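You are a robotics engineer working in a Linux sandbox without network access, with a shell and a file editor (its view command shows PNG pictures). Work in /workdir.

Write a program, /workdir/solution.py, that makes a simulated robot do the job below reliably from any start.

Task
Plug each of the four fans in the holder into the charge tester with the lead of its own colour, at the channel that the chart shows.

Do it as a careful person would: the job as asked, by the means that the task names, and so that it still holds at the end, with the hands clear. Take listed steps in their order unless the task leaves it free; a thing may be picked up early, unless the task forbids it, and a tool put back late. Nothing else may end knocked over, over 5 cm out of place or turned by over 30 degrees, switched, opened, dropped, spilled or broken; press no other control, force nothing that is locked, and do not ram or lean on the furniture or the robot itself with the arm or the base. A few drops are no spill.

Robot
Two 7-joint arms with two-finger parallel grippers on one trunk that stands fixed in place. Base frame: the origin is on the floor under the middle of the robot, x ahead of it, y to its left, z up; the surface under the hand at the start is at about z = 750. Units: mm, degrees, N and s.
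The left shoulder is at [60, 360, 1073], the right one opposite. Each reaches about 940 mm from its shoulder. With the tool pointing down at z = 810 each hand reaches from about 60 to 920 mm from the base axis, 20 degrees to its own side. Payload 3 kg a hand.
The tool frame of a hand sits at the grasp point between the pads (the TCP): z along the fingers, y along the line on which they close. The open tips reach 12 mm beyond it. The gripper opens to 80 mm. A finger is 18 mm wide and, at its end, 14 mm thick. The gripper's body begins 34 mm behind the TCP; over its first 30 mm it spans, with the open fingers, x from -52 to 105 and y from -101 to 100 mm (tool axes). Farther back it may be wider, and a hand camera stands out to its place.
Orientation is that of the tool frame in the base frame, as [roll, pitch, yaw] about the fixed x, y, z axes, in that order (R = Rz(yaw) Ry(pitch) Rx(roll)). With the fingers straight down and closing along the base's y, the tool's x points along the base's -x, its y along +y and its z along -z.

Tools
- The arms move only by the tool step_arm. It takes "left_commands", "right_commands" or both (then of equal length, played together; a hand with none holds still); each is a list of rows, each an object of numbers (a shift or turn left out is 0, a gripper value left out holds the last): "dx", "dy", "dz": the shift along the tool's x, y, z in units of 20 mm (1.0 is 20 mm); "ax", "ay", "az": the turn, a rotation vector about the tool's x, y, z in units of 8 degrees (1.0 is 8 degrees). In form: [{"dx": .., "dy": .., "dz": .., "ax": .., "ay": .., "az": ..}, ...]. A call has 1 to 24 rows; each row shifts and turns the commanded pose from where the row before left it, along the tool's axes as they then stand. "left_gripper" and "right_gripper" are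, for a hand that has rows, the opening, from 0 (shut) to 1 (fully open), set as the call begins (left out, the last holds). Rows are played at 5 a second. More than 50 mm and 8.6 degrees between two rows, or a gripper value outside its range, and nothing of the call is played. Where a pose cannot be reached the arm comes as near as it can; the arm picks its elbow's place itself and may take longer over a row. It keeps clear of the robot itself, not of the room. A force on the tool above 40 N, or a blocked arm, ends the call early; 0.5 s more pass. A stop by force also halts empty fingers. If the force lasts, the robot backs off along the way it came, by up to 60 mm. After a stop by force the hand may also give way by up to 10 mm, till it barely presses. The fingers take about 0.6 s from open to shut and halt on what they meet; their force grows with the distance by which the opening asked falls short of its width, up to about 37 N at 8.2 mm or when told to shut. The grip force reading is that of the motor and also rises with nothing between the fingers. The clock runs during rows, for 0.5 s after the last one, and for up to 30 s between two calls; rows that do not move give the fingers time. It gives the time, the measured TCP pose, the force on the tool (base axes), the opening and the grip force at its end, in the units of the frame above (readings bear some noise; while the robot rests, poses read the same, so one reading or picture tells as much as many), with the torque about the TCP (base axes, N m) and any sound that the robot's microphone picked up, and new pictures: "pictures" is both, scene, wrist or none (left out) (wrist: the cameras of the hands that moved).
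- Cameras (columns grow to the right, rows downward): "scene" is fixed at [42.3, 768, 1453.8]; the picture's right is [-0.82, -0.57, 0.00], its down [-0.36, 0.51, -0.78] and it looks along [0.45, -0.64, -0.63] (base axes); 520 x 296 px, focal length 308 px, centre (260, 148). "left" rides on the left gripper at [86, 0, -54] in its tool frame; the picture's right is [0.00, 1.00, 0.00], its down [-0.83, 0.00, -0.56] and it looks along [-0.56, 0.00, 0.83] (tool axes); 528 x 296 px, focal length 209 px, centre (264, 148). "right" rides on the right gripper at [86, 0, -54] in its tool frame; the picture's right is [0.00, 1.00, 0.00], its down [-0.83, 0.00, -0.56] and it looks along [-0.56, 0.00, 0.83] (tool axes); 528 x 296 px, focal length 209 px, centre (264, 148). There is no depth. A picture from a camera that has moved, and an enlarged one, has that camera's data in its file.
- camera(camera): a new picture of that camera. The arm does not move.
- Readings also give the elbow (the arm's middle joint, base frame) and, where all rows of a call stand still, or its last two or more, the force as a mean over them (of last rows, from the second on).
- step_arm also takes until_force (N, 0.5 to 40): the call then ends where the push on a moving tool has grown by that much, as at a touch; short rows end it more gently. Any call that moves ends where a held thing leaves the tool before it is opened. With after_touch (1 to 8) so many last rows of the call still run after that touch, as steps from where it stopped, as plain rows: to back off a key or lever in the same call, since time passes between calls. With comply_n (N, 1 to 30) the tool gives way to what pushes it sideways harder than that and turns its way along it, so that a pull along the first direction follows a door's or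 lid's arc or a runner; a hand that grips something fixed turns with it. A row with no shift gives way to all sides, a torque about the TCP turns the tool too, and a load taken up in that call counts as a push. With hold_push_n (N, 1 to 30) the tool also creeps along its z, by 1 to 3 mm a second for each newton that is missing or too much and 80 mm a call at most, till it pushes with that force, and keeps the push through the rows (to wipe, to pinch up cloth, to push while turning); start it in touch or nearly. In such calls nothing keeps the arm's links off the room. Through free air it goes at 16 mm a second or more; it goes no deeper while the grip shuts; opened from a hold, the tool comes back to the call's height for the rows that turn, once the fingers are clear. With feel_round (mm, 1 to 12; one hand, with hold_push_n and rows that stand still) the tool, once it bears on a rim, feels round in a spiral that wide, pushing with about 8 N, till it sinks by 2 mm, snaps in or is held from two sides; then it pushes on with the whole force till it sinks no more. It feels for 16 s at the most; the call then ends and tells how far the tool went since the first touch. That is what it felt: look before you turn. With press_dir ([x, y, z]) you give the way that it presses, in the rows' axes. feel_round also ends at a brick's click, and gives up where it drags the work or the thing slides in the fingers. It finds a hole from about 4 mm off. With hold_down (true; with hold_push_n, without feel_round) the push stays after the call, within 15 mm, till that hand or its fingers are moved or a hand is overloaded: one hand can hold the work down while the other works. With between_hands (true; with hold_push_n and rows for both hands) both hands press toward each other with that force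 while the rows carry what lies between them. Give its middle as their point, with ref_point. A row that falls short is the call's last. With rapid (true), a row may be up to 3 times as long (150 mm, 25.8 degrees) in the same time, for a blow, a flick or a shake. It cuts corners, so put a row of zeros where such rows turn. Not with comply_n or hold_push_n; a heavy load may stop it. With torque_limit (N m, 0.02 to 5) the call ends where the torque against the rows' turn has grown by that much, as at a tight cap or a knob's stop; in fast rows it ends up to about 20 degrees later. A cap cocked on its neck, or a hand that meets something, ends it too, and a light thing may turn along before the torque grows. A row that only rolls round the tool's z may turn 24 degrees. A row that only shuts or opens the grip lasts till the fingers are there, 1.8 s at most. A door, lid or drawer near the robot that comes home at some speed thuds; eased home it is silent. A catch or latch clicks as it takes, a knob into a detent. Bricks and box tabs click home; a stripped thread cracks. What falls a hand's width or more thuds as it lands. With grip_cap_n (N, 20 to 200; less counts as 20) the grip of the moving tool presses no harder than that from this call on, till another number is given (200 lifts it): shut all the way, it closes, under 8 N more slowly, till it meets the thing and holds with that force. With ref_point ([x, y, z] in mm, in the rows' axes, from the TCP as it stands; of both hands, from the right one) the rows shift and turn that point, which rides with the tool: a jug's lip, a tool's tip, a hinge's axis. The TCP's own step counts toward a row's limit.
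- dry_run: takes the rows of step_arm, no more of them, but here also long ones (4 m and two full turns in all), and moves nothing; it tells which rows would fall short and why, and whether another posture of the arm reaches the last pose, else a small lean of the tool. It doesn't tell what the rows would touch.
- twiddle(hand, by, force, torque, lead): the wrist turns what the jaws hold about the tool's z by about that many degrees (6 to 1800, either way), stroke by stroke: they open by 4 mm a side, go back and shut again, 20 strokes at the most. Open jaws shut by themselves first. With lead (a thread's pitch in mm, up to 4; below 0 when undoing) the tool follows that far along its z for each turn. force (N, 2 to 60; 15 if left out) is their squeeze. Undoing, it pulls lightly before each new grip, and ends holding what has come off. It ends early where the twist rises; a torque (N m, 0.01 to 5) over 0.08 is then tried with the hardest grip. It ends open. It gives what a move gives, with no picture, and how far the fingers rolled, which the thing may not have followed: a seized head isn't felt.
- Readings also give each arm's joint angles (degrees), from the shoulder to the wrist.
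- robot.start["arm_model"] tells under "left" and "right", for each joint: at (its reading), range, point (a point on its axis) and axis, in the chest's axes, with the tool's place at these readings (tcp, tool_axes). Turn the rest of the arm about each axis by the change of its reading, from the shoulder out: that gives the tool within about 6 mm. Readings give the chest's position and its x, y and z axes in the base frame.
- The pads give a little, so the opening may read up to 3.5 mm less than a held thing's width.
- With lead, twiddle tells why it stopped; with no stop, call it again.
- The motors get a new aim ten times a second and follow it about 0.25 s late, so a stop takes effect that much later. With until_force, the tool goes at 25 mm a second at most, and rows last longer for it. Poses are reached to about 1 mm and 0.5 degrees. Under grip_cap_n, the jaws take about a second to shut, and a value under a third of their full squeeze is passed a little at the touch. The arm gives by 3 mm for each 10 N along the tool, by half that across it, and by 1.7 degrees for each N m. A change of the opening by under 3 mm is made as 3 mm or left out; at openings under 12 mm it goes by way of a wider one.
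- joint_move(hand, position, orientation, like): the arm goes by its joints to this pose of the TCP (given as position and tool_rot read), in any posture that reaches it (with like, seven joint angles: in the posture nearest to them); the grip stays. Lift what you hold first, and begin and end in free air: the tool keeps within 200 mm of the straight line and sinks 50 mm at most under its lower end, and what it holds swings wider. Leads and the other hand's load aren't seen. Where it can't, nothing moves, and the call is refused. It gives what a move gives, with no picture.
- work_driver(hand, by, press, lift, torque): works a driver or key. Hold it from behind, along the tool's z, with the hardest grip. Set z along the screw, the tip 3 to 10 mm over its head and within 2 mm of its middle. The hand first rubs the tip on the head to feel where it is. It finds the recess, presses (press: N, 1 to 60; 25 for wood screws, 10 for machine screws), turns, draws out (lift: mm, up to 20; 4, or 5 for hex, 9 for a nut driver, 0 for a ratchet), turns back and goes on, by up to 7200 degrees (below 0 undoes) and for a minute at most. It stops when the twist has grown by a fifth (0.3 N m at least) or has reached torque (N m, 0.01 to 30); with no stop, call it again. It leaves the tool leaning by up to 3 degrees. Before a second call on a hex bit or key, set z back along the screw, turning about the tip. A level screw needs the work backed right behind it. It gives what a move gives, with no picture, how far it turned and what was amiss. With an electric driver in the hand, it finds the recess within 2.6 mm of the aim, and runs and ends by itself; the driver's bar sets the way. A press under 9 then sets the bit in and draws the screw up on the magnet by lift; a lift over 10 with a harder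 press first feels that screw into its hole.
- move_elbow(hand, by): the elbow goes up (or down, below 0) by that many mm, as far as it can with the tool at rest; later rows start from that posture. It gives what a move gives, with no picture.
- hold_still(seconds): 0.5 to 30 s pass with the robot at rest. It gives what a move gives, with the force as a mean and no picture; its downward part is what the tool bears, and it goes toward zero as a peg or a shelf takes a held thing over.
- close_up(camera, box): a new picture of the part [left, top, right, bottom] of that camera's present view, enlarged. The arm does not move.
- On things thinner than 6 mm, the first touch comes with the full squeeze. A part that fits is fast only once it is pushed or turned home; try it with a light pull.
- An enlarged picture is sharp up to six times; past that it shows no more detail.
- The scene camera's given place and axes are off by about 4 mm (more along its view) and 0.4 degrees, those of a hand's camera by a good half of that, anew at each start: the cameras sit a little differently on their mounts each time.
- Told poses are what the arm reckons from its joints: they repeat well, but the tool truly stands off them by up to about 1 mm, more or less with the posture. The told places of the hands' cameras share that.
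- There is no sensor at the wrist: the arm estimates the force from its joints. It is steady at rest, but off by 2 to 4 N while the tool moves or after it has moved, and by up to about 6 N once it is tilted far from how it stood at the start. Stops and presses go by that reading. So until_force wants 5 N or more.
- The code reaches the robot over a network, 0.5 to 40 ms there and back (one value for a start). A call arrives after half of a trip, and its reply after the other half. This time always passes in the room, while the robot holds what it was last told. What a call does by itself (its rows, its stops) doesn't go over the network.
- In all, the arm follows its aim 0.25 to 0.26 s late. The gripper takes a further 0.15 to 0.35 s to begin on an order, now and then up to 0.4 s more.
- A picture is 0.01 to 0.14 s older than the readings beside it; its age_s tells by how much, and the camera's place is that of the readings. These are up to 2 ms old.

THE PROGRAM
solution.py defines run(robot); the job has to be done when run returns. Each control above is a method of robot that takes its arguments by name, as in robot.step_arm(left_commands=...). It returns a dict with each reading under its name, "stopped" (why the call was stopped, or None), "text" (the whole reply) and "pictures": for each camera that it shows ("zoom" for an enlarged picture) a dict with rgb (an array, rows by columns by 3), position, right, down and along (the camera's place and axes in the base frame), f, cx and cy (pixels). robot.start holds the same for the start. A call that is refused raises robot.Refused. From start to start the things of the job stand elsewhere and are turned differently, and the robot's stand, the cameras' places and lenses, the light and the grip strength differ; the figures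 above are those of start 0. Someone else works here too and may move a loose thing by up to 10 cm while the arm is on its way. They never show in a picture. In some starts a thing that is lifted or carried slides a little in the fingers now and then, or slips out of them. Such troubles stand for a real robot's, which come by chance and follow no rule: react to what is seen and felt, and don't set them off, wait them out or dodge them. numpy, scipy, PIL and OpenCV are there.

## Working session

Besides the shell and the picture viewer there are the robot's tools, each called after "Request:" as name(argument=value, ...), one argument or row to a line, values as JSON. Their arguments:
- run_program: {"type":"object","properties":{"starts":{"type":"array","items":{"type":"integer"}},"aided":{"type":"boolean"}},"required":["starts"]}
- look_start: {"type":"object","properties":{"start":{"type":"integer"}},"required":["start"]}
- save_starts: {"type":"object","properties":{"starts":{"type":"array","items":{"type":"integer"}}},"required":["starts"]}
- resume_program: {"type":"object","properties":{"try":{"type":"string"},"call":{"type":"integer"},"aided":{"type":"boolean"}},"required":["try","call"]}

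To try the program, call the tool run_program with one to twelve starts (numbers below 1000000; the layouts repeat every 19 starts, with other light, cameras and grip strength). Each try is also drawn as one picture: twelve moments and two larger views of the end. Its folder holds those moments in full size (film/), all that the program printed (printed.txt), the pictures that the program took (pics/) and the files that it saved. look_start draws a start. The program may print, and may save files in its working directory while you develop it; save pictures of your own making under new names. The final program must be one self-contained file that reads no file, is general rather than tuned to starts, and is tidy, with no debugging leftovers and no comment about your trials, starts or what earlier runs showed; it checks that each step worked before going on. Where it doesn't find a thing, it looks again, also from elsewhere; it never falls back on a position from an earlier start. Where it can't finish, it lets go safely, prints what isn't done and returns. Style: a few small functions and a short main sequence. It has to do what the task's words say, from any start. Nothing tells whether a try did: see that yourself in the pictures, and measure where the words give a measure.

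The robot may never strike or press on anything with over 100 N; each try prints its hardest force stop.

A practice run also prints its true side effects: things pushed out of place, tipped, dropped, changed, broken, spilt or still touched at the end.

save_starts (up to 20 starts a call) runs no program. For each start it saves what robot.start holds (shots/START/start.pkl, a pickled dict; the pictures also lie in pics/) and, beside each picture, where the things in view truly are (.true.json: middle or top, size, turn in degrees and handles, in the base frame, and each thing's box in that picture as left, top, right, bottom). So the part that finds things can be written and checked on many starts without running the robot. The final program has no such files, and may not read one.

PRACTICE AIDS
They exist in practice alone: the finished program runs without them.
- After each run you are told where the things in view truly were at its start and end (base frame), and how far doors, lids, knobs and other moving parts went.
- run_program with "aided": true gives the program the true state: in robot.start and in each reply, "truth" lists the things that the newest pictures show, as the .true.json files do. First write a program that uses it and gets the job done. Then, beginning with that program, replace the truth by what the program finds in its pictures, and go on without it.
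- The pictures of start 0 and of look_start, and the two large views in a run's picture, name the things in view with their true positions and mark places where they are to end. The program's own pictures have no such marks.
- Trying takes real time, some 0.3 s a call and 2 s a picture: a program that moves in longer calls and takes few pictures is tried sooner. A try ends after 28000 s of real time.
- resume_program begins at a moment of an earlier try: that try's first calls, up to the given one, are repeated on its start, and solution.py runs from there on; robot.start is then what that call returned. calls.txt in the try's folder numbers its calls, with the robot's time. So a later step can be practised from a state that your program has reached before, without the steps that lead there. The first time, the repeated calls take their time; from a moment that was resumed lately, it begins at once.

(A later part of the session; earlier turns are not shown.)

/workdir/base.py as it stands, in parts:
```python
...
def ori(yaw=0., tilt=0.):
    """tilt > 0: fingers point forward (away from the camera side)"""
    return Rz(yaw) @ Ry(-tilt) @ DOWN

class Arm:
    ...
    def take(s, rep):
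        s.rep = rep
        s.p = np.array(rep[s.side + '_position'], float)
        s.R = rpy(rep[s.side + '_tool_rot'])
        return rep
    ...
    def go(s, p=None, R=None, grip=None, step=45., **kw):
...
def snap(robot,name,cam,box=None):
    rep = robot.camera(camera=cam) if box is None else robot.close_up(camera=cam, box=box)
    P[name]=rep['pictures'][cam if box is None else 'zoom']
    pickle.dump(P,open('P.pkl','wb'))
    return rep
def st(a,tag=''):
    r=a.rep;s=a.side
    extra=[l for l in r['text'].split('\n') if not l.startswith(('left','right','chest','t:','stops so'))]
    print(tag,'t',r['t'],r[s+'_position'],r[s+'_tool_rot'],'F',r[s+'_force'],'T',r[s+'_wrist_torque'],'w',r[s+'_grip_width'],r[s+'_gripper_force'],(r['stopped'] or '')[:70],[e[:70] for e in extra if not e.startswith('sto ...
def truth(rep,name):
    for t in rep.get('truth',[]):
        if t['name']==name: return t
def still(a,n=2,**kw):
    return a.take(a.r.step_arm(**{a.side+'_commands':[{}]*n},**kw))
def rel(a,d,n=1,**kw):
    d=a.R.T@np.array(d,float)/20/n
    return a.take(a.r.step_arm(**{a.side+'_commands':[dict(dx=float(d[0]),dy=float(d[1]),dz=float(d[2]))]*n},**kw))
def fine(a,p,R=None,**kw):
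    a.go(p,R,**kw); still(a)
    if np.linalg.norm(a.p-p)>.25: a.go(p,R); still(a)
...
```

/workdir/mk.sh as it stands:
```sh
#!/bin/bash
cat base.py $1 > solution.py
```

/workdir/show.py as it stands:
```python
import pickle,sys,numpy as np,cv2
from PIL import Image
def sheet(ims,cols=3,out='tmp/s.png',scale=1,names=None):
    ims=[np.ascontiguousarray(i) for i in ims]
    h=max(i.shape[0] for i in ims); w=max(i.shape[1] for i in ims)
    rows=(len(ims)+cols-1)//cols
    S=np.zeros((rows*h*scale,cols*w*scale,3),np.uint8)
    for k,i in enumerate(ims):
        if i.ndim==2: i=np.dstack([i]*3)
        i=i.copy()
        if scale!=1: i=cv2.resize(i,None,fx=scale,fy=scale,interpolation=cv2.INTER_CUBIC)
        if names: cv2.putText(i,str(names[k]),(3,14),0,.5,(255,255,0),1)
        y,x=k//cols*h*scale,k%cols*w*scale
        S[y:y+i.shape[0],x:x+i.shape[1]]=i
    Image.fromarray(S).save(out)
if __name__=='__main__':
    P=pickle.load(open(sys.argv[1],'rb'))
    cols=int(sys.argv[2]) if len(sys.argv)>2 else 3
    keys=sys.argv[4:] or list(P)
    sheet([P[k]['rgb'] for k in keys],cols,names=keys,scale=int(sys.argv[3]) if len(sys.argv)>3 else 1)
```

View /workdir/tmp/s.png

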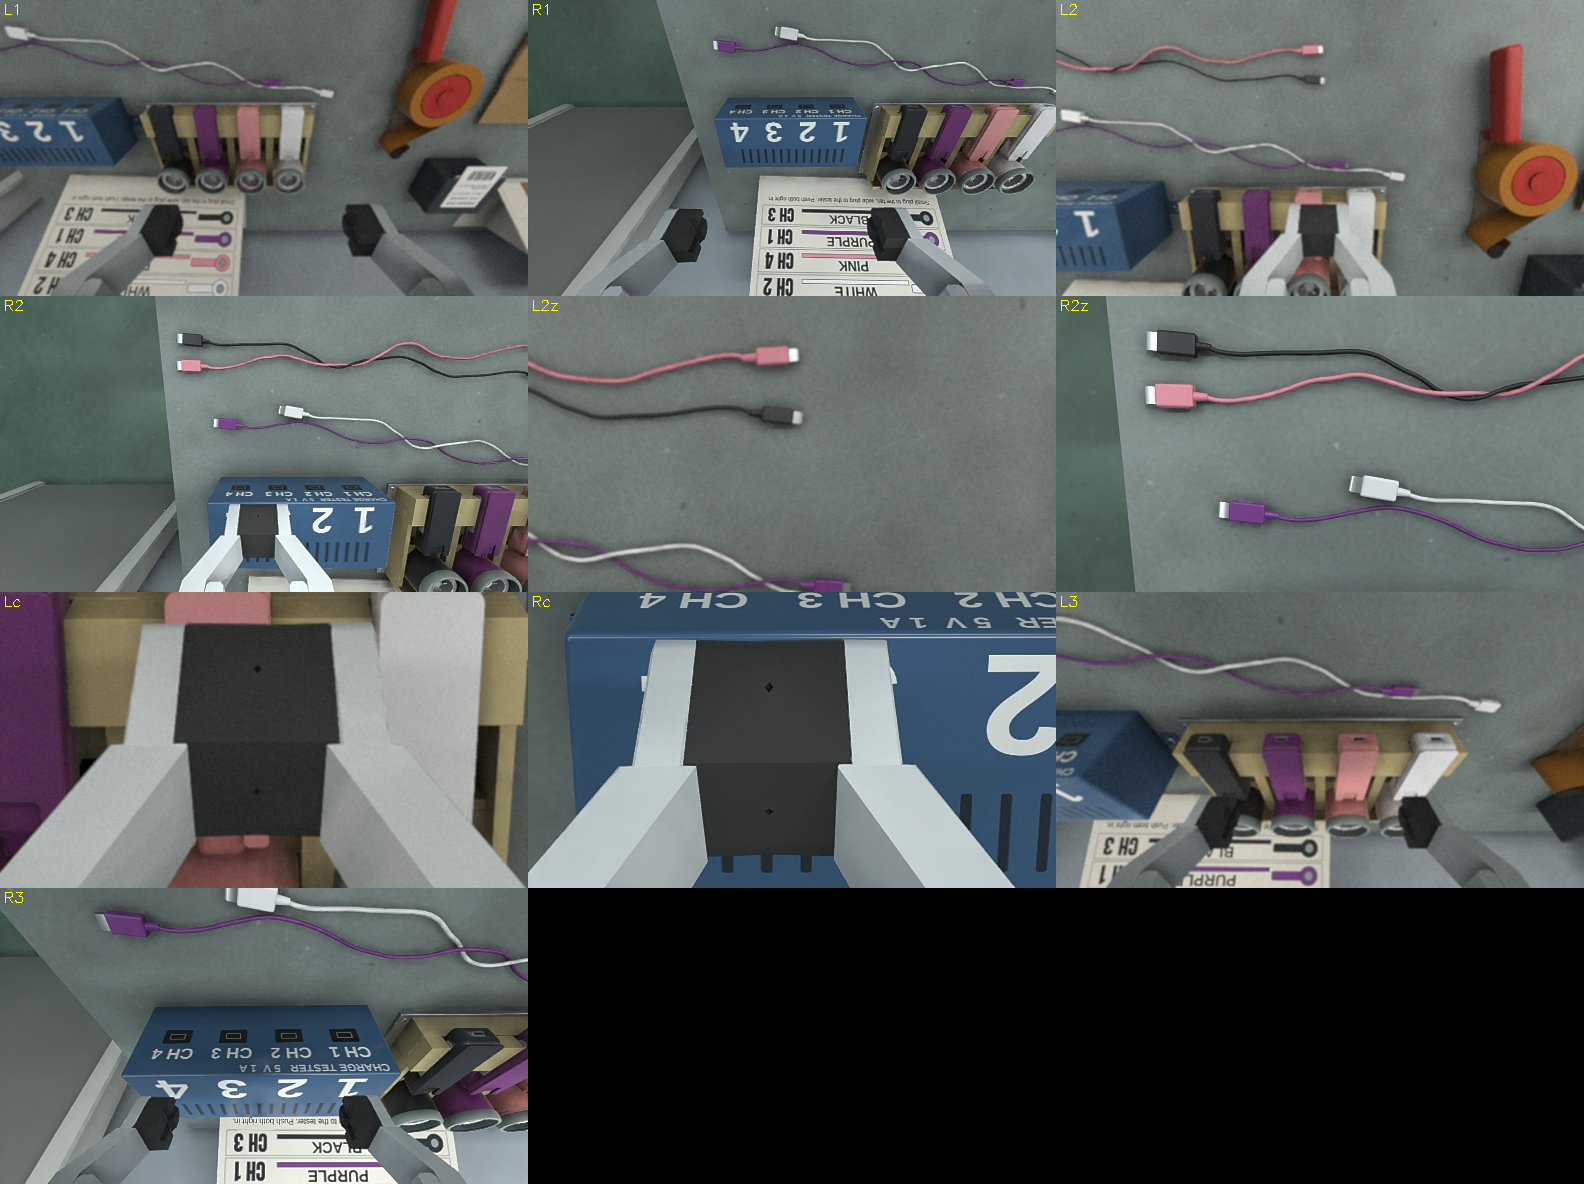

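```bash
cd /workdir; python3 -c "
import pickle,pprint
s=pickle.load(open('shots/1/start.pkl','rb'))
pprint.pprint(s['arm_model'],width=200)
print([k for k in s])
for i in range(19):
    s=pickle.load(open(f'shots/{i}/start.pkl','rb'))
    print(i,s['left_position'],s['right_position'],s['chest position'],s['left_joint angles'],s['right_joint angles'])
"; cat tr.py
```

```text
{'left': {'at': [3.06, -9.6, -3.05, 120.57, -0.54, 69.04, 0.28],
          'axis': [[0.0, 0.0, -1.0], [0.0533, 0.9986, 0.0], [0.1666, -0.0089, -0.986], [0.0008, 1.0, -0.0089], [-0.9337, 0.0039, 0.358], [0.0041, 1.0, -0.0002], [0.0003, 0.0002, 1.0]],
          'point': [[60.0, 360.0, 0.0], [60.0, 360.0, 0.0], [7.4, 362.8, 311.6], [88.7, 362.9, 325.3], [476.8, 362.0, 264.9], [476.8, 362.0, 264.9], [564.7, 361.6, 157.8]],
          'range': [[-164.0, 164.0], [-99.0, 99.0], [-164.0, 164.0], [6.0, 174.0], [-164.0, 164.0], [-33.0, 179.0], [-209.0, 119.0]],
          'slides': [False, False, False, False, False, False, False],
          'tcp': [564.7, 361.6, 57.8],
          'tool_axes': [[-1.0, -0.0008, 0.0003], [-0.0008, 1.0, -0.0002], [-0.0003, -0.0002, -1.0]]},
 'right': {'at': [7.56, 3.23, 4.92, 109.53, -0.35, 67.32, 12.61],
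           'axis': [[0.0, 0.0, 1.0], [-0.1316, 0.9913, 0.0], [0.0558, 0.0074, 0.9984], [-0.2159, 0.9764, 0.0048], [0.9001, 0.201, -0.3866], [-0.2182, 0.9759, -0.0008], [-0.001, -0.001, -1.0]],
           'point': [[60.0, -360.0, 0.0], [60.0, -360.0, 0.0], [77.6, -357.7, 315.5], [158.1, -339.8, 310.9], [534.9, -256.1, 238.5], [534.9, -256.1, 238.5], [620.7, -237.0, 131.4]],
           'range': [[-164.0, 164.0], [-99.0, 99.0], [-164.0, 164.0], [6.0, 174.0], [-164.0, 164.0], [-33.0, 179.0], [-209.0, 119.0]],
           'slides': [False, False, False, False, False, False, False],
           'tcp': [620.6, -237.1, 31.4],
           'tool_axes': [[-1.0, 0.0001, 0.001], [0.0001, 1.0, -0.001], [-0.001, -0.001, -1.0]]}}
['stopped', 'text', 't', 'left_position', 'left_tool_rot', 'left_force', 'left_wrist_torque', 'left_grip_width', 'left_gripper_force', 'left_joint angles', 'left_elbow', 'right_position', 'right_tool_rot', 'right_force', 'right_wrist_torque', 'right_grip_width', 'right_gripper_force', 'right_joint angles', 'right_elbow', 'chest position', 'chest axes', 'pictures', 'arm_model']
0 [511.6, 427.9, 1131.7] [554.7, -144.2, 1047.2] [-0.1, -0.0, 1072.9] [-8.6, -18.0, 0.1, 129.0, 0.0, 69.0, -8.6] [19.5, 0.1, 4.0, 122.0, 0.0, 58.0, 23.5]
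1 [564.5, 361.7, 1130.8] [620.6, -236.9, 1104.4] [-0.1, -0.0, 1072.9] [3.1, -9.6, -3.1, 120.6, -0.5, 69.0, 0.3] [7.6, 3.2, 4.9, 109.5, -0.3, 67.3, 12.6]
2 [544.3, 265.8, 1033.6] [581.7, -146.4, 1053.0] [-0.1, 0.0, 1073.0] [5.9, -6.7, 5.0, 132.2, 0.7, 54.5, 10.5] [17.5, 3.7, 4.8, 116.7, -0.4, 59.7, 22.5]
3 [487.0, 336.4, 1086.0] [407.9, -51.5, 1076.2] [-0.0, -0.1, 1073.1] [1.8, -21.5, 1.3, 139.0, 0.5, 62.5, 2.7] [31.7, -14.4, 9.3, 133.6, 2.7, 60.8, 39.5]
4 [593.8, 331.3, 1116.0] [479.5, -75.0, 1032.4] [0.0, 0.1, 1072.9] [2.6, -3.9, 0.4, 116.5, 0.0, 67.5, 3.1] [29.3, -4.4, 4.8, 129.8, 0.4, 54.6, 33.9]
5 [493.0, 236.0, 1130.0] [560.8, -214.5, 1087.5] [0.0, -0.1, 1072.9] [6.2, -19.4, 8.8, 130.3, 3.1, 68.9, 13.4] [11.2, -5.2, 4.8, 122.1, 0.5, 63.0, 15.7]
6 [566.1, 310.0, 1069.3] [533.2, -118.6, 1041.2] [-0.0, 0.1, 1073.1] [2.2, -6.4, 3.4, 126.3, 0.5, 60.1, 5.3] [19.0, -1.0, 8.0, 124.4, 0.2, 56.6, 26.9]
7 [418.5, 334.2, 1066.5] [615.0, -144.9, 1053.9] [0.2, 0.1, 1072.9] [2.8, -33.6, 1.2, 151.7, 0.7, 61.9, 3.6] [16.2, 8.9, 5.3, 109.7, -0.9, 61.4, 21.8]
8 [551.2, 244.1, 1105.2] [488.6, -165.8, 1040.4] [0.1, -0.1, 1073.0] [6.9, -8.8, 6.1, 123.5, 0.9, 65.2, 12.6] [17.9, -11.2, 6.2, 135.9, 1.5, 55.2, 23.2]
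9 [611.1, 328.1, 1060.8] [490.5, -207.5, 1104.3] [-0.1, -0.2, 1072.9] [4.3, 1.3, -1.0, 118.5, 0.0, 60.2, 3.3] [10.9, -17.3, 7.9, 132.1, 2.7, 65.1, 17.3]
10 [485.1, 209.4, 1069.7] [473.7, -218.3, 1099.0] [-0.0, -0.1, 1073.1] [10.7, -16.6, 8.4, 136.7, 2.7, 59.7, 17.4] [10.1, -20.5, 8.0, 136.0, 3.1, 64.4, 16.3]
11 [568.1, 345.6, 1075.3] [585.4, -150.9, 1085.8] [-0.1, -0.2, 1073.0] [-2.1, -6.8, 3.7, 125.9, 0.5, 60.9, 1.3] [17.3, 2.4, 4.4, 113.3, -0.2, 64.3, 22.0]
12 [499.9, 250.8, 1031.4] [633.1, -271.0, 1091.2] [-0.1, -0.0, 1073.0] [6.3, -13.5, 7.5, 139.7, 2.2, 53.7, 12.3] [5.6, 4.7, 3.3, 109.7, -0.3, 65.7, 9.0]
13 [624.9, 269.2, 1060.3] [524.9, -262.9, 1078.3] [-0.1, 0.1, 1073.1] [6.6, 4.7, 2.6, 114.3, -0.3, 60.9, 9.3] [6.5, -12.7, 5.0, 131.7, 1.3, 61.1, 10.7]
14 [525.9, 398.9, 1051.8] [484.1, -35.7, 1083.7] [-0.0, 0.0, 1072.9] [-3.1, -12.4, -1.6, 135.5, -0.4, 56.9, -4.5] [30.0, -2.9, 7.3, 120.0, 0.4, 62.9, 37.2]
15 [571.4, 292.6, 1080.9] [538.4, -182.9, 1068.2] [-0.0, -0.1, 1073.0] [4.3, -5.8, 3.1, 123.9, 0.4, 61.9, 7.3] [14.7, -6.2, 5.5, 126.2, 0.7, 59.9, 19.7]
16 [558.1, 185.1, 1118.6] [590.7, -206.3, 1032.2] [0.1, -0.1, 1073.1] [14.0, -5.2, 5.2, 117.5, 0.5, 67.7, 19.1] [11.2, 3.1, 5.0, 120.7, -0.3, 56.2, 16.4]
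17 [561.4, 378.7, 1070.0] [407.9, -48.4, 1074.0] [0.1, -0.0, 1073.0] [0.5, -7.6, -2.6, 127.6, -0.4, 60.1, -1.8] [31.8, -14.0, 9.5, 133.5, 2.6, 60.4, 39.8]
18 [557.6, 309.3, 1054.1] [528.7, -153.4, 1064.8] [0.1, -0.2, 1073.0] [2.3, -6.9, 3.4, 129.2, 0.5, 57.7, 5.5] [18.4, -5.6, 5.3, 126.1, 0.6, 59.5, 23.3]
import json,pickle
for s in range(19):
    T={}
    for cam in ('left','right','scene'):
        T.update({t['name']:t for t in json.load(open(f'shots/{s}/pics/000_{cam}.true.json'))['things']})
    d=pickle.load(open(f'shots/{s}/start.pkl','rb'))
    print(s,'L',d['left_position'],'R',d['right_position'],'f',d['pictures']['left']['f'],d['pictures']['right']['f'],'fan',T['white test fan']['centre'],T['white test fan']['yaw'])
    for k in ('small','wide'):
        print('   ',k,[([int(x) for x in T[f'{k} {c} plug']['centre']],int(T[f'{k} {c} plug']['yaw'])) if f'{k} {c} plug' in T else None for c in ('white','pink','purple','black')])
    print([k for k in T if 'plug' not in k and 'fan' not in k and 'lead' not in k]) if len(T)!=16 else None
```

```bash
cd /workdir; cat > tr2.py <<'E'
import json,pickle,numpy as np
for s in range(19):
    T={}
    for cam in ('left','right','scene'):
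        T.update({t['name']:t for t in json.load(open(f'shots/{s}/pics/000_{cam}.true.json'))['things']})
    f=T['white test fan']['centre']; X0=f[0]-88
    o=f'{s:2d} X0 {X0:.0f} yw {f[1]:.0f} S '
    for c in ('white','pink','purple','black'):
        t=T.get(f'small {c} plug')
        if t is None: o+=' ---------------- '; continue
        x,y,_=t['centre']
        o+=f"({x:.0f},{y:.0f} L{np.hypot(x-60,y-360):.0f} R{np.hypot(x-60,y+360):.0f}) "
    o+=' W '
    for c in ('white','pink','purple','black'):
        t=T.get(f'wide {c} plug')
        if t is None: o+=' ------------ '; continue
        x,y,_=t['centre']
        o+=f"({x:.0f},{y:.0f} R{np.hypot(x-60,y+360):.0f} L{np.hypot(x-60,y-360):.0f}) "
    print(o)
E
python3 tr2.py
```

```text
 0 X0 510 yw 390 S (405,312 L348 R755) (394,496 L361 R919) (459,374 L399 R835) (372,376 L312 R799)  W (495,-208 R461 L715) (391,-25 R471 L508) (438,-157 R429 L640) (384,-150 R386 L604) 
 1 X0 510 yw 340 S (504,411 L447 R890) (309,271 L264 R678) (484,314 L426 R796) (350,274 L302 R697)  W (403,-106 R427 L579) (336,-258 R294 L677) (421,-208 R392 L673) (300,-254 R262 L659) 
 2 X0 610 yw 340 S (508,302 L452 R799) (500,378 L440 R859) (563,366 L503 R883) (429,350 L369 R800)  W (513,-230 R471 L744) (403,-145 R405 L610) (551,-165 R528 L719) (481,-174 R460 L680) 
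 3 X0 560 yw 390 S (431,311 L374 R767) (440,444 L389 R889) (470,390 L411 R855) (404,393 L346 R828)  W (384,-213 R356 L658) (523,-75 R544 L635) (499,-130 R496 L658) (348,-136 R365 L574) 
 4 X0 510 yw 390 S (428,311 L371 R765) (284,380 L225 R773) (444,384 L385 R837) (263,308 L210 R698)  W (509,-206 R475 L722) (264,-144 R297 L544) (455,-135 R455 L633) (293,-207 R279 L613) 
 5 X0 510 yw 290 S (424,274 L374 R731)  ---------------- (472,280 L420 R761) (409,359 L349 R799)  W (422,-257 R376 L715) (300,-184 R298 L595) (475,-252 R429 L739) (350,-169 R347 L603) 
 6 X0 510 yw 340 S (484,262 L435 R753) (288,340 L229 R736) (448,365 L388 R822) (370,375 L310 R798)  W (404,-252 R361 L702) (291,-192 R286 L598) (454,-157 R443 L650) (373,-156 R374 L604) 
 7 X0 510 yw 390 S (431,332 L372 R785)  ---------------- (458,393 L399 R852) (367,429 L315 R847)  W (456,-192 R430 L679) (376,-203 R353 L646) (434,-131 R439 L617) (373,-97 R409 L554) 
 8 X0 510 yw 340 S  ----------------  ----------------  ----------------  ----------------  W (412,-237 R373 L693) (431,-111 R447 L600) (486,-247 R441 L742) (366,-174 R358 L615) 
 9 X0 510 yw 340 S  ----------------  ----------------  ----------------  ----------------  W (424,-114 R439 L598) (291,-258 R253 L660) (465,-230 R425 L716) (362,-241 R325 L673) 
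10 X0 510 yw 290 S (485,327 L426 R808)  ---------------- (467,256 L420 R738) (444,315 L387 R777)  W (423,-191 R400 L660) (334,-263 R291 L681) (445,-267 R396 L736) (484,-207 R451 L708) 
11 X0 610 yw 340 S (499,271 L448 R769)  ---------------- (565,386 L506 R901) (528,367 L468 R865)  W (547,-259 R497 L788) (399,-241 R359 L690) (562,-146 R546 L713) (470,-159 R457 L661) 
12 X0 510 yw 340 S (504,416 L448 R894) (321,292 L270 R702) (435,291 L381 R751) (428,401 L370 R845)  W (427,-105 R447 L592) (409,-230 R372 L685) (469,-238 R427 L724) (348,-120 R375 L560) 
13 X0 560 yw 290 S  ----------------  ---------------- (531,330 L472 R835)  ----------------  W (455,-214 R421 L697) (348,-303 R294 L723) (482,-195 R453 L697) (532,-269 R481 L786) 
14 X0 510 yw 440 S (448,487 L408 R932)  ---------------- (456,422 L401 R877) (485,514 L452 R972)  W (417,-44 R477 L539) (279,-160 R297 L564) (466,-106 R479 L618) (364,0 R471 L471) 
15 X0 510 yw 340 S  ----------------  ----------------  ----------------  ----------------  W (415,-135 R420 L609) (269,-155 R293 L556) (486,-245 R441 L740) (320,-212 R299 L628) 
16 X0 510 yw 290 S  ----------------  ----------------  ----------------  ----------------  W (368,-296 R315 L725) (287,-217 R268 L620) (433,-233 R394 L701) (359,-182 R348 L619) 
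17 X0 510 yw 390 S (440,327 L381 R785)  ---------------- (463,413 L406 R872) (363,324 L305 R748)  W (422,-204 R394 L670) (330,-149 R343 L576) (477,-119 R482 L635) (303,-204 R289 L614) 
18 X0 560 yw 340 S (326,264 L283 R678) (385,279 L335 R717) (526,356 L466 R854) (401,332 L342 R771)  W  ------------ (452,-242 R409 L718) (491,-175 R469 L687) (418,-192 R395 L658) 
```

```bash
cd /workdir; cat > kin.py <<'E'
import numpy as np,pickle
from scipy.spatial.transform import Rotation as Rot
from scipy.optimize import least_squares
from base import ori
S=pickle.load(open('shots/1/start.pkl','rb'))
def fk(side,q,full=False):
    m=S['arm_model'][side]
    R=np.eye(3);t=np.zeros(3);pts=[]
    for a,p,q0,qi in zip(m['axis'],m['point'],m['at'],q):
        a=np.array(a);p=np.array(p)
        pts.append(R@p+t+[0,0,1073])
        Q=Rot.from_rotvec(a/np.linalg.norm(a)*(qi-q0),degrees=True).as_matrix()
        t=R@(p-Q@p)+t;R=R@Q
    out=R@m['tcp']+t+[0,0,1073],R@np.array(m['tool_axes']).T
    return (*out,pts) if full else out
def ik(side,p,R,q0,margin=0,w=0.001):
    lo,hi=np.array(S['arm_model'][side]['range']).T
    def f(q):
        a,B=fk(side,q)
        return np.r_[a-p,Rot.from_matrix(B@R.T).as_rotvec(degrees=True)*3,w*(q-q0)]
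    r=least_squares(f,np.clip(q0,lo+margin+.1,hi-margin-.1),bounds=(lo+margin,hi-margin))
    return r.x,np.linalg.norm(r.fun[:6])
if __name__=='__main__':
    np.set_printoptions(precision=0,suppress=True,linewidth=200)
    print(fk('left',S['left_joint angles']))
    q0=np.array(S['left_joint angles'])
    for yaw,tilt in ((90,0),(0,0),(0,-15),(0,-25)):
        for x in (400,360,340,320,300,280,260,240):
            q,e=ik('left',np.array([x,360,762.]),ori(yaw,tilt),q0,2)
            print(yaw,tilt,x,q,round(e,1),fk('left',q,1)[2][3])
E
python3 kin.py; cat runs/012_start4/printed.txt | cut -c1-250; cat e8.py
```

```text
(array([ 565.,  362., 1131.]), array([[-1., -0., -0.],
       [-0.,  1., -0.],
       [ 0., -0., -1.]]))
90 0 400 [ 18.  18.  -7. 160.  44.   3.  57.] 0.0 [ 228.  316. 1349.]
90 0 360 [  8.  16.   5. 165.  55.  -2.  48.] 0.0 [ 223.  329. 1354.]
90 0 340 [ -4.  16.  17. 169.  53.  -6.  50.] 0.0 [ 222.  347. 1356.]
90 0 320 [ 20.  16.  -0. 164.  94.   0.  16.] 0.0 [ 218.  303. 1353.]
90 0 300 [ 30.  16.  -8. 165. 105.   2.   7.] 0.0 [ 211.  288. 1354.]
90 0 280 [ 37.  16. -14. 166. 113.   4.   0.] 0.0 [ 203.  277. 1354.]
90 0 260 [ 43.  16. -18. 168. 120.   6.  -5.] 0.0 [ 196.  269. 1355.]
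90 0 240 [ 48.  16. -22. 170. 126.   7. -10.] 0.0 [ 190.  262. 1356.]
0 0 400 [  0.  16.   0. 163.   0.   0.  -0.] 0.0 [ 228.  360. 1353.]
0 0 360 [  0.  15.  -0. 170.  -1.  -4.   1.] 0.0 [ 219.  360. 1358.]
0 0 340 [ -5.  14.  11. 172.  25.  -7. -18.] 0.0 [ 217.  356. 1359.]
0 0 320 [ 24.  16.  -4. 164.  94.   1. -74.] 0.0 [ 216.  297. 1353.]
0 0 300 [ 38.  17. -16. 165. 103.   5. -80.] 0.0 [ 204.  275. 1353.]
0 0 280 [ 48.  17. -24. 167. 110.   7. -85.] 0.0 [ 194.  260. 1354.]
0 0 260 [ 57.  17. -30. 169. 116.   9. -88.] 0.0 [ 183.  247. 1354.]
0 0 240 [ 65.  18. -35. 172. 121.  12. -91.] 0.0 [ 171.  236. 1354.]
0 -15 400 [  2.  17.  -2. 155.   2.  24.  -1.] 0.0 [ 230.  356. 1352.]
0 -15 360 [  2.  14.  -2. 162.   2.  20.  -1.] 0.0 [ 215.  357. 1361.]
0 -15 340 [  2.  12.  -2. 165.   2.  18.  -1.] 0.0 [ 208.  357. 1364.]
0 -15 320 [  2.  11.  -2. 168.   2.  16.  -1.] 0.0 [ 201.  357. 1368.]
0 -15 300 [  2.  10.  -2. 172.   2.  14.  -1.] 0.0 [ 195.  357. 1371.]
0 -15 280 [ 52.  13. -36. 172.  44.  17. -30.] 0.0 [ 183.  284. 1366.]
0 -15 260 [ 78.  21. -54. 172.  68.  25. -45.] 0.0 [ 157.  218. 1351.]
0 -15 240 [107.  52. -67. 172.  90.  58. -53.] 4.2 [  52.   81. 1242.]
0 -25 400 [  2.  19.  -2. 148.   1.  38.  -1.] 0.0 [ 243.  355. 1343.]
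0 -25 360 [  3.  16.  -2. 155.   1.  34.  -1.] 0.0 [ 227.  356. 1354.]
0 -25 340 [  3.  15.  -2. 158.   1.  32.  -1.] 0.0 [ 219.  356. 1358.]
0 -25 320 [  3.  13.  -2. 162.   1.  30.  -1.] 0.0 [ 212.  356. 1362.]
0 -25 300 [  3.  12.  -2. 165.   1.  28.  -1.] 0.0 [ 205.  357. 1366.]
0 -25 280 [  3.  10.  -2. 169.   1.  26.  -1.] 0.0 [ 198.  357. 1369.]
0 -25 260 [  3.   9.  -2. 172.   1.  24.  -1.] 0.0 [ 191.  357. 1372.]
0 -25 240 [ 72.  19. -54. 172.  47.  31. -31.] 0.0 [ 169.  240. 1356.]
[5.2, -16.4, 2.8, 153.6, 3.7, 62.7, 5.7]
small black plug [263.0, 308.0, 754.0] -2.0 90 [750.0, 757.0]
[-38.4, -51.7, 72.1, 173.9, 67.9, 53.9, 56.6]
left hand would fall short: row 1, 2, 3 (row 1: joint 4 at its end (1 is at the shoulder); short by 18.0 mm and 0.0 degrees; another posture of the arm reaches the last pose) {'stopped': None, 'left hand would fall short': 'row 1, 2, 3 (row 1: joint 
[-43.4, -80.2, 85.7, 173.8, 84.9, 80.9, 50.5]
 t 6.4 [313.6, 303.2, 871.3] [-180.0, -0.3, -92.4] F [1.8, 0.1, 0.3] T [0.02, 0.36, -0.02] w 20.5 0.0  []
 t 10.0 [311.6, 302.1, 861.5] [179.5, -0.1, -92.3] F [-0.7, -1.4, -1.6] T [0.14, 0.05, -0.06] w 20.5 0.0  []
[-43.5, -88.0, 90.5, 173.7, 90.1, 88.4, 50.5]
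touch t 13.0 [311.8, 302.2, 853.3] [179.5, -0.1, -92.3] F [1.2, -1.5, -0.9] T [0.16, 0.12, 0.06] w 20.5 0.0  []
 t 13.7 [311.8, 302.4, 854.2] [179.5, -0.1, -92.3] F [1.4, -1.7, -1.1] T [0.2, 0.17, 0.05] w 20.5 0.1  []
grip t 15.7 [311.8, 302.4, 854.2] [179.5, -0.1, -92.3] F [1.4, -1.8, -1.1] T [0.2, 0.17, 0.04] w 0.0 24.6  []
 t 16.9 [311.1, 302.7, 903.9] [179.6, -0.1, -92.3] F [0.3, -1.9, -1.8] T [0.05, 0.04, -0.03] w 0.0 24.5  []
 t 18.6 [400.3, 250.1, 815.2] [179.8, -0.1, -135.1] F [1.2, 0.4, 0.3] T [-0.25, 0.13, 0.07] w 0.0 24.6  []
 t 20.4 [461.0, 161.5, 804.5] [179.8, 0.0, -179.9] F [0.8, 0.1, 0.2] T [-0.17, 0.12, 0.03] w 0.0 24.9  []
[-66.9, -79.8, 101.1, 139.2, 91.5, 75.0, -25.2]
small black plug [263.0, 308.0, 754.0] -2.0 90 [750.0, 757.0]
def run(robot):
    L, R = Arm(robot,'left'), Arm(robot,'right')
    def pose(a,name):
        t=truth(snap(robot,f'p{len(P)}',a.side),name); print(t['name'],t['centre'],t['yaw'],t['tilt'],t['foot_top_z'])
        h=t['yaw']+90; u=np.array([np.cos(np.radians(h)),np.sin(np.radians(h)),0])
        return np.array(t['centre'])-u*(3 if 'small' in name else 4.5),h,u
    name='small black plug'
    L.go([380,308,950],ori(0,-20)); print(L.rep['left_joint angles'])
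    c,h,u=pose(L,name)
    O=ori(h,0); c=c-u*2
    L.go([c[0]+60,c[1],880],O,grip=.25); print(L.rep['left_joint angles'])
    r=robot.dry_run(left_commands=L.rows(np.array([c[0],c[1],763]),O)); print(r['text'], {k:v for k,v in r.items() if k not in('text','truth')})
    L.go([c[0],c[1],820],O); print(L.rep['left_joint angles']); st(L)
    fine(L,np.array([c[0],c[1],768]),O); st(L); print(L.rep['left_joint angles'])
    snap(robot,'scene0','scene')
    rel(L,[0,0,-9],12,until_force=5); st(L,'touch')
    rel(L,[0,0,.8]); st(L)
    still(L,5,left_gripper=0); st(L,'grip')
    snap(robot,'grip','left',[220,200,308,250])
    rel(L,[0,0,50],3); st(L)
    L.go([400,250,815],ori(45,0)); st(L)
    L.go([460,162,805],ori(0,0)); st(L);print(L.rep['left_joint angles'])
    still(L)
    pose(L,name)
    snap(robot,'frontz','left',[220,200,308,250])
    snap(robot,'scene','scene')
```

```bash
cd /workdir; cat > k2.py <<'E'
from kin import *
np.set_printoptions(precision=0,suppress=True,linewidth=200)
for z in (762,790,820,850,900):
  for x in (360,320,290,260,240):
    out=[]
    for q0 in ([30,10,-10,165,100,0,0],[-30,10,10,165,-100,0,-100]):
        q,e=ik('left',np.array([x,360,z*1.]),ori(90,0),np.array(q0,float),5)
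        out.append(f'{q} {e:.1f}')
    print(z,x,*out)
E
python3 k2.py
cat > e9.py <<'E'
def run(robot):
    L, R = Arm(robot,'left'), Arm(robot,'right')
    def j(a): print(a.rep[a.side+'_position'],a.rep[a.side+'_tool_rot'],a.rep[a.side+'_joint angles'],a.rep['t'])
    L.go([430,308,900],ori(45,0)); j(L)
    L.go([420,308,800],ori(90,0)); j(L)
    for x in (380,340,300,263):
        L.go([x,308,800]); still(L); j(L)
    L.go([263,308,770],ori(90,0)); still(L); j(L)
    L.go([300,308,800],ori(90,0)); still(L); j(L)
    L.go([420,308,800],ori(90,0)); still(L); j(L)
    L.go([430,308,900],ori(45,0)); j(L)
    L.take(robot.joint_move(hand='left',position=[263,308,820],orientation=[180,0,-90],like=[43,16,-18,166,120,6,-5])); j(L); print(L.rep['text'][:300])
    snap(robot,'a','scene')
    L.go([263,308,770],ori(90,0)); still(L); j(L)
    L.go([263,308,800],ori(90,0)); still(L); j(L)
    L.go([340,308,800],ori(45,0)); still(L); j(L)
    L.go([450,162,796],ori(0,0)); still(L); j(L)
    snap(robot,'b','scene')
    L.go([450,390,796],ori(0,0)); still(L); j(L)
    L.go([450,390,950],ori(0,0)); still(L); j(L)
E
./mk.sh e9.py
```

```text
762 360 [ 37.  18. -19. 161.  77.   6.  32.] 0.0 [   9.   26.  -16.  142. -152.  -15. -123.] 0.0
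762 320 [ 29.  16.  -9. 164.  94.   2.  17.] 0.0 [   5.   22.  -14.  150. -148.  -10. -129.] 0.0
762 290 [ 31.  16.  -9. 165. 110.   3.   3.] 0.0 [  -1.   20.  -11.  156. -145.   -6. -136.] 0.0
762 260 [ 38.  16. -15. 167. 122.   5.  -8.] 0.0 [ -11.   17.   -4.  162. -143.   -2. -142.] 0.0
762 240 [ 43.  16. -18. 169. 129.   6. -13.] 0.0 [ -18.   16.    1.  165. -146.    1. -141.] 0.0
790 360 [ 55.  11. -40. 167.  58.   8.  48.] 0.0 [  12.   22.  -18.  142. -159.  -18. -114.] 0.0
790 320 [101.  33. -73. 169.  90.  32.  31.] 1.2 [  11.   18.  -17.  149. -159.  -14. -116.] 0.0
790 290 [-23.  15.  37. 160. 131. -12. -29.] 0.0 [   9.   15.  -16.  155. -159.  -12. -117.] 0.0
790 260 [-18.  10.  39. 168. 120.  -7. -11.] 0.0 [   7.   12.  -16.  160. -157.   -9. -121.] 0.0
790 240 [ -7.   8.  26. 169. 132.  -5. -23.] 0.0 [   5.   10.  -15.  164. -156.   -7. -125.] 0.0
820 360 [104.  27. -84. 167.  71.  29.  42.] 0.0 [  22.   18.  -27.  143. -159.  -23. -114.] 0.0
820 320 [-30.  14.  37. 151. 154. -20. -59.] 0.0 [  25.   13.  -31.  150. -159.  -19. -115.] 0.0
820 290 [-29.  10.  36. 156. 159. -17. -63.] 0.0 [  29.   10.  -36.  156. -159.  -17. -117.] 0.0
820 260 [-38.   7.  46. 161. 159. -15. -62.] 0.0 [  38.    7.  -46.  161. -159.  -15. -118.] 0.0
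820 240 [-50.   5.  59. 165. 159. -13. -61.] 0.0 [  50.    5.  -59.  165. -159.  -13. -119.] 0.0
850 360 [115.  43. -95. 168.  72.  45.  43.] 0.0 [  35.   14.  -41.  143. -159.  -27. -114.] 0.0
850 320 [ 114.  -18. -103.  154.  139.  -28.  -42.] 0.0 [-114.  -18.  103.  154. -139.  -28. -138.] 0.0
850 290 [-66.   8.  73. 156. 159. -23. -64.] 0.0 [-103.  -19.   89.  160. -134.  -27. -146.] 0.0
850 260 [-87.  22. 104. 168. 128. -28. -24.] 0.0 [ -88.  -11.   78.  163. -151.  -22. -128.] 0.0
850 240 [-98.  17. 114. 169. 138. -23. -34.] 0.0 [  98.   17. -114.  169. -138.  -23. -146.] 0.0
900 360 [101.  -9. -94. 147. 159. -28. -66.] 18.6 [-101.   -9.   94.  147. -159.  -28. -114.] 18.7
900 320 [ 73. -10. -65. 154. 159. -28. -64.] 14.4 [ -73.  -10.   65.  154. -159.  -28. -116.] 14.4
900 290 [ 57. -12. -49. 159. 159. -28. -63.] 12.0 [ -57.  -12.   49.  159. -159.  -28. -117.] 12.0
900 260 [ 46. -16. -37. 163. 159. -28. -62.] 10.7 [ -45.  -16.   37.  163. -159.  -28. -118.] 10.7
900 240 [ 40. -18. -31. 167. 159. -28. -61.] 10.6 [ -40.  -18.   31.  167. -159.  -28. -119.] 10.6
```

Request:
run_program(
  starts=[4],
  aided=true,
)

```text
start 4: the program ran to its end; ended at 39 s after 32 calls; force stops 0; side effects: none; picture: runs/013_start4/film.png
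truly, at the start (base frame, mm): white lead middle [464.0, 54.0, 752.0]; small white plug middle [428.0, 311.0, 754.0], turned 3.0 degrees; wide white plug middle [509.0, -206.0, 754.0], turned -170.0 degrees; pink lead middle [270.0, 121.0, 752.0]; small pink plug middle [284.0, 380.0, 754.0], turned 2.0 degrees; wide pink plug middle [264.0, -144.0, 754.0], turned 178.0 degrees; purple lead middle [444.0, 127.0, 753.0]; small purple plug middle [444.0, 384.0, 754.0], turned 7.0 degrees; wide purple plug middle [455.0, -135.0, 754.0], turned -177.0 degrees; black lead middle [274.0, 52.0, 753.0]; small black plug middle [263.0, 308.0, 754.0], turned -2.0 degrees; wide black plug middle [293.0, -207.0, 754.0], turned -178.0 degrees; pink test fan middle [598.0, 314.0, 804.0], turned -180.0 degrees; white test fan middle [598.0, 390.0, 804.0], turned -180.0 degrees; purple test fan middle [598.0, 238.0, 804.0], turned -180.0 degrees; black test fan middle [598.0, 162.0, 804.0], turned -180.0 degrees
truly, at the end (base frame, mm): white lead middle [464.0, 54.0, 752.0]; small white plug middle [428.0, 311.0, 754.0], turned 3.0 degrees; wide white plug middle [509.0, -206.0, 754.0], turned -170.0 degrees; pink lead middle [268.0, 122.0, 752.0]; small pink plug middle [282.0, 382.0, 754.0], turned -5.0 degrees; wide pink plug middle [264.0, -144.0, 754.0], turned 178.0 degrees; purple lead middle [444.0, 127.0, 753.0]; small purple plug middle [444.0, 384.0, 754.0], turned 7.0 degrees; wide purple plug middle [455.0, -135.0, 754.0], turned -177.0 degrees; black lead middle [274.0, 52.0, 753.0]; small black plug middle [263.0, 309.0, 754.0], turned -2.0 degrees; white test fan middle [598.0, 390.0, 804.0], turned -180.0 degrees; pink test fan middle [598.0, 314.0, 804.0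], turned -180.0 degrees; purple test fan middle [598.0, 238.0, 804.0], turned -180.0 degrees; red tape gun middle [459.0, 624.0, 779.0], turned 10.0 degrees; black test fan middle [598.0, 162.0, 804.0], turned -180.0 degrees
[430.3, 308.2, 899.7] [180.0, 0.0, -134.9] [1.3, -10.7, 7.3, 160.7, 2.7, 29.9, 51.2] 2.0
[419.8, 307.6, 800.2] [-180.0, 0.1, -89.8] [1.4, 9.1, 5.4, 161.4, -5.8, 9.6, 102.7] 3.7
[380.2, 307.8, 799.6] [180.0, 0.1, -90.0] [2.2, 5.6, 5.5, 168.2, -5.7, 6.3, 103.3] 5.4
[340.1, 308.8, 800.4] [180.0, 0.1, -90.0] [107.1, 26.1, -74.2, 167.2, 78.8, 25.5, 47.0] 9.4
[299.9, 307.9, 799.7] [180.0, 0.1, -90.0] [117.1, 20.9, -78.5, 173.0, 82.7, 20.5, 47.3] 11.1
[293.6, 307.5, 799.9] [180.0, 0.1, -90.0] [121.2, 23.9, -80.3, 173.7, 85.3, 23.5, 46.9] 12.8
[263.1, 308.4, 770.0] [180.0, 0.1, -90.0] [112.5, 30.1, -62.7, 173.1, 105.6, 27.5, 35.9] 14.5
[299.2, 308.2, 799.7] [180.0, 0.1, -90.0] [118.7, 23.9, -79.0, 172.9, 84.6, 23.4, 46.6] 16.4
[420.5, 307.4, 800.6] [-179.9, -0.2, -90.0] [92.3, 35.8, -68.4, 154.4, 74.4, 34.5, 47.2] 18.4
[430.1, 308.2, 900.1] [180.0, -0.2, -135.0] [119.5, 32.6, -103.6, 157.1, 49.7, 43.5, 17.8] 20.2
[263.2, 308.3, 820.2] [-179.8, 0.0, -89.9] [-16.1, 7.6, 37.1, 159.5, 161.7, -15.0, -51.6] 24.9
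t: 24.9
left_position: [263.2, 308.3, 820.2]
left_tool_rot: [-179.8, 0.0, -89.9]
left_force: [0.9, 1.8, -1.2]
left_wrist_torque: [-0.2, 0.1, -0.11]
left_grip_width: 80.0
left_gripper_force: 0.1
left_joint angles: [-16.1, 7.6, 37.1, 159.5, 161.7, -15.0, -51.6]
left_elbow: [176.1, 342.1, 1377.9]
right
[262.3, 308.0, 770.2] [179.6, 0.1, -89.9] [15.4, 16.4, 12.0, 159.8, 144.2, -5.5, -27.3] 26.9
[263.6, 307.4, 799.4] [-179.7, -0.1, -90.4] [-6.0, 11.2, 31.8, 160.7, 147.6, -11.2, -33.2] 28.6
[340.0, 308.6, 800.4] [179.9, -0.1, -134.7] [-25.9, 22.5, 47.6, 149.7, 130.9, -21.9, -68.3] 31.3
[448.9, 162.2, 796.2] [180.0, 0.3, 179.9] [16.0, 35.8, 15.3, 113.4, 163.1, -32.7, -137.4] 34.1
[450.3, 390.2, 795.7] [179.9, -0.3, -179.8] [-25.9, 32.6, 28.6, 124.6, 148.9, -30.1, -153.4] 36.9
[449.3, 389.7, 842.2] [179.9, 0.5, -179.8] [-21.5, 24.6, 21.5, 124.8, 163.4, -32.7, -167.6] 38.9
```

```bash
cd /workdir; cat > e10.py <<'E'
def run(robot):
    L, R = Arm(robot,'left'), Arm(robot,'right')
    def pose(a,name):
        t=truth(snap(robot,f'p{len(P)}',a.side),name); print(t['name'],t['centre'],t['yaw'],t['tilt'],t['foot_top_z'])
        h=t['yaw']+90; u=np.array([np.cos(np.radians(h)),np.sin(np.radians(h)),0])
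        return np.array(t['centre'])-u*(3.25 if 'small' in name else 4.5),h,u
    for col,y,off in (('black',112,(0,0)),('pink',264,(1.5,1.5))):
        name=f'small {col} plug'
        L.go([520,320,1000],ori(0,-20))
        c,h,u=pose(L,name)
        O=ori(h,0); c=c-u*1
        L.go([c[0],c[1],800],O,grip=.25); still(L)
        snap(robot,'hover'+col,'left',[176,130,352,230])
        fine(L,np.array([c[0],c[1],768]),O); st(L)
        rel(L,[0,0,-9],12,until_force=5); st(L,'touch')
        rel(L,[0,0,1]); st(L); z=L.p[2]
        still(L,5,left_gripper=0); st(L,'grip')
        snap(robot,'grip'+col,'left',[220,200,308,250])
        rel(L,[0,0,50],3); st(L)
        zz=z+796-753.75
        L.go([520,y,zz],ori(0,0)); still(L); st(L)
        snap(robot,'far'+col,'left',[220,200,308,250])
        fine(L,np.array([610-21.5-15,y+off[0],zz+off[1]]),ori(0,0)); st(L)
        snap(robot,'near'+col,'left',[220,200,308,250])
        fine(L,np.array([610-21.5,y+off[0],zz+off[1]]),ori(0,0)); st(L)
        snap(robot,'at'+col,'left',[220,200,308,250])
        still(L,3,hold_push_n=20,feel_round=4,press_dir=[-1,0,0]); st(L,'feel')
        snap(robot,'in'+col,'left',[220,200,308,250])
        still(L,4,left_gripper=.25); st(L)
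        rel(L,[0,0,60],3)
        pose(L,name); print(truth(L.rep,col+' test fan'))
        rel(L,[0,0,60],3)
    L.go([520,320,1000],ori(0,-20)); pose(L,name)
E
./mk.sh e10.py
```

```text
(no output)
```

Request:
run_program(
  starts=[2],
  aided=true,
)

```text
start 2: the program ran to its end; ended at 76 s after 68 calls; force stops 0; side effects: none; picture: runs/014_start2/film.png
truly, at the start (base frame, mm): white lead middle [511.0, 38.0, 752.0]; small white plug middle [508.0, 302.0, 754.0], turned 1.0 degrees; wide white plug middle [513.0, -230.0, 754.0], turned -179.0 degrees; pink lead middle [452.0, 118.0, 752.0]; small pink plug middle [500.0, 378.0, 754.0], turned -10.0 degrees; wide pink plug middle [403.0, -145.0, 754.0], turned 170.0 degrees; purple lead middle [558.0, 102.0, 752.0]; small purple plug middle [563.0, 366.0, 754.0], turned -1.0 degrees; wide purple plug middle [551.0, -165.0, 754.0], turned 179.0 degrees; black lead middle [451.0, 90.0, 753.0]; small black plug middle [429.0, 350.0, 754.0], turned 5.0 degrees; wide black plug middle [481.0, -174.0, 754.0], turned -174.0 degrees; pink test fan middle [698.0, 264.0, 804.0], turned -180.0 degrees; white test fan middle [698.0, 340.0, 804.0], turned -180.0 degrees; purple test fan middle [698.0, 188.0, 804.0], turned -180.0 degrees; black test fan middle [698.0, 112.0, 804.0], turned -180.0 degrees
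truly, at the end (base frame, mm): white lead middle [511.0, 38.0, 752.0]; small white plug middle [508.0, 302.0, 754.0], turned 1.0 degrees; wide white plug middle [513.0, -230.0, 754.0], turned -179.0 degrees; pink lead middle [450.0, 107.0, 761.0]; small pink plug middle [602.0, 264.0, 797.0], turned -90.0 degrees; wide pink plug middle [403.0, -146.0, 754.0], turned 169.0 degrees; purple lead middle [558.0, 102.0, 752.0]; small purple plug middle [563.0, 366.0, 754.0], turned -1.0 degrees; wide purple plug middle [551.0, -165.0, 754.0], turned 179.0 degrees; black lead middle [449.0, 37.0, 762.0]; small black plug middle [602.0, 112.0, 797.0], turned -90.0 degrees; wide black plug middle [483.0, -176.0, 754.0], turned -178.0 degrees; white test fan middle [698.0, 340.0, 804.0], turned -180.0 degrees; pink test fan middle [698.0, 264.0, 804.0], turned -180.0 degrees; purple test fan middle [698.0, 188.0, 804.0], turned -180.0 degrees; red tape gun middle [559.0, 574.0, 779.0], turned 10.0 degrees
 0.2, -1.3] T [-0.16, -0.06, 0.05] w 11.2 28.4  []
 t 22.0 [573.2, 111.7, 805.8] [179.6, 0.2, 180.0] F [1.0, -0.1, -1.5] T [-0.21, 0.17, 0.03] w 11.2 27.9  []
 t 25.3 [588.4, 111.6, 805.8] [-179.9, -0.1, 180.0] F [-0.2, 1.7, -0.6] T [-0.37, 0.0, -0.11] w 11.2 28.2  []
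feel t 34.2 [598.0, 113.1, 806.4] [179.6, -2.5, 178.4] F [0.6, 1.0, -1.0] T [-0.14, 0.07, -0.06] w 11.2 28.1 stopped in row 3 (left hand): it sank and bears again, or is held from ['the left tool went since the first touch: [6.5, 2.0, 0.7]', 'heard: snap']
 t 35.7 [598.8, 113.0, 806.6] [179.6, -2.5, 178.4] F [0.9, 0.5, -1.3] T [-0.17, -0.02, 0.06] w 20.2 0.1  []
small black plug [602.0, 112.0, 797.0] -90.0 89 [793.0, 801.0]
{'name': 'black test fan', 'centre': [698.0, 112.0, 804.0], 'size': [176.0, 62.0, 68.0], 'yaw': 180.0, 'tilt': 0, 'foot_top_z': [770.0, 838.0]}
small pink plug [500.0, 378.0, 754.0] -10.0 90 [750.0, 757.0]
 t 46.5 [500.0, 372.9, 768.2] [180.0, -0.1, -99.9] F [0.6, -0.5, -0.6] T [-0.09, 0.14, 0.18] w 20.2 0.1  []
touch t 49.4 [499.8, 373.4, 762.2] [180.0, -0.1, -99.9] F [-0.1, 0.6, 0.2] T [-0.12, -0.1, -0.02] w 20.2 0.0 stopped in row 12 (left hand): the force on the tool changed by as muc []
 t 50.1 [499.9, 373.7, 763.4] [180.0, -0.1, -99.9] F [-0.8, 0.5, -1.0] T [-0.09, -0.13, -0.12] w 20.2 0.1  []
grip t 52.0 [499.9, 373.7, 763.4] [180.0, -0.1, -99.9] F [-0.7, 0.5, -1.0] T [-0.1, -0.14, -0.12] w 11.2 27.8  []
 t 53.2 [499.0, 372.9, 813.8] [180.0, -0.1, -99.9] F [-0.3, 0.3, -2.0] T [-0.03, -0.14, -0.1] w 11.2 28.4  []
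 t 56.8 [520.6, 264.5, 805.5] [-179.8, -0.2, -179.8] F [0.1, -0.3, -1.6] T [-0.08, 0.12, -0.21] w 11.2 28.3  []
 t 60.4 [573.1, 265.2, 806.8] [179.9, 0.5, -179.8] F [-0.7, 0.6, -0.7] T [-0.26, -0.08, 0.01] w 11.2 28.2  []
 t 63.9 [588.3, 266.3, 807.6] [179.8, 0.0, -179.8] F [0.2, -0.7, -0.7] T [0.14, -0.12, -0.1] w 11.2 27.9  []
feel t 71.3 [598.3, 264.4, 806.4] [-179.4, -2.1, -180.0] F [-2.7, 1.3, -1.6] T [-0.18, -0.21, 0.03] w 11.2 28.2 stopped in row 3 (left hand): it sank and bears again, or is held from ['the left tool went since the first touch: [6.2, -1.4, 0.3]', 'heard: snap']
 t 73.0 [599.2, 264.0, 806.4] [-179.4, -2.1, -179.9] F [-1.1, 1.3, -1.5] T [-0.36, -0.06, -0.12] w 20.2 0.1  []
small pink plug [602.0, 264.0, 797.0] -90.0 90 [793.0, 800.0]
{'name': 'pink test fan', 'centre': [698.0, 264.0, 804.0], 'size': [176.0, 62.0, 68.0], 'yaw': -180.0, 'tilt': 0, 'foot_top_z': [770.0, 838.0]}
small pink plug [602.0, 264.0, 797.0] -90.0 90 [793.0, 800.0]
```

```bash
cd /workdir; python3 show.py $(ls -d runs/* | tail -1)/P.pkl 3
```

```text
(no output)
```

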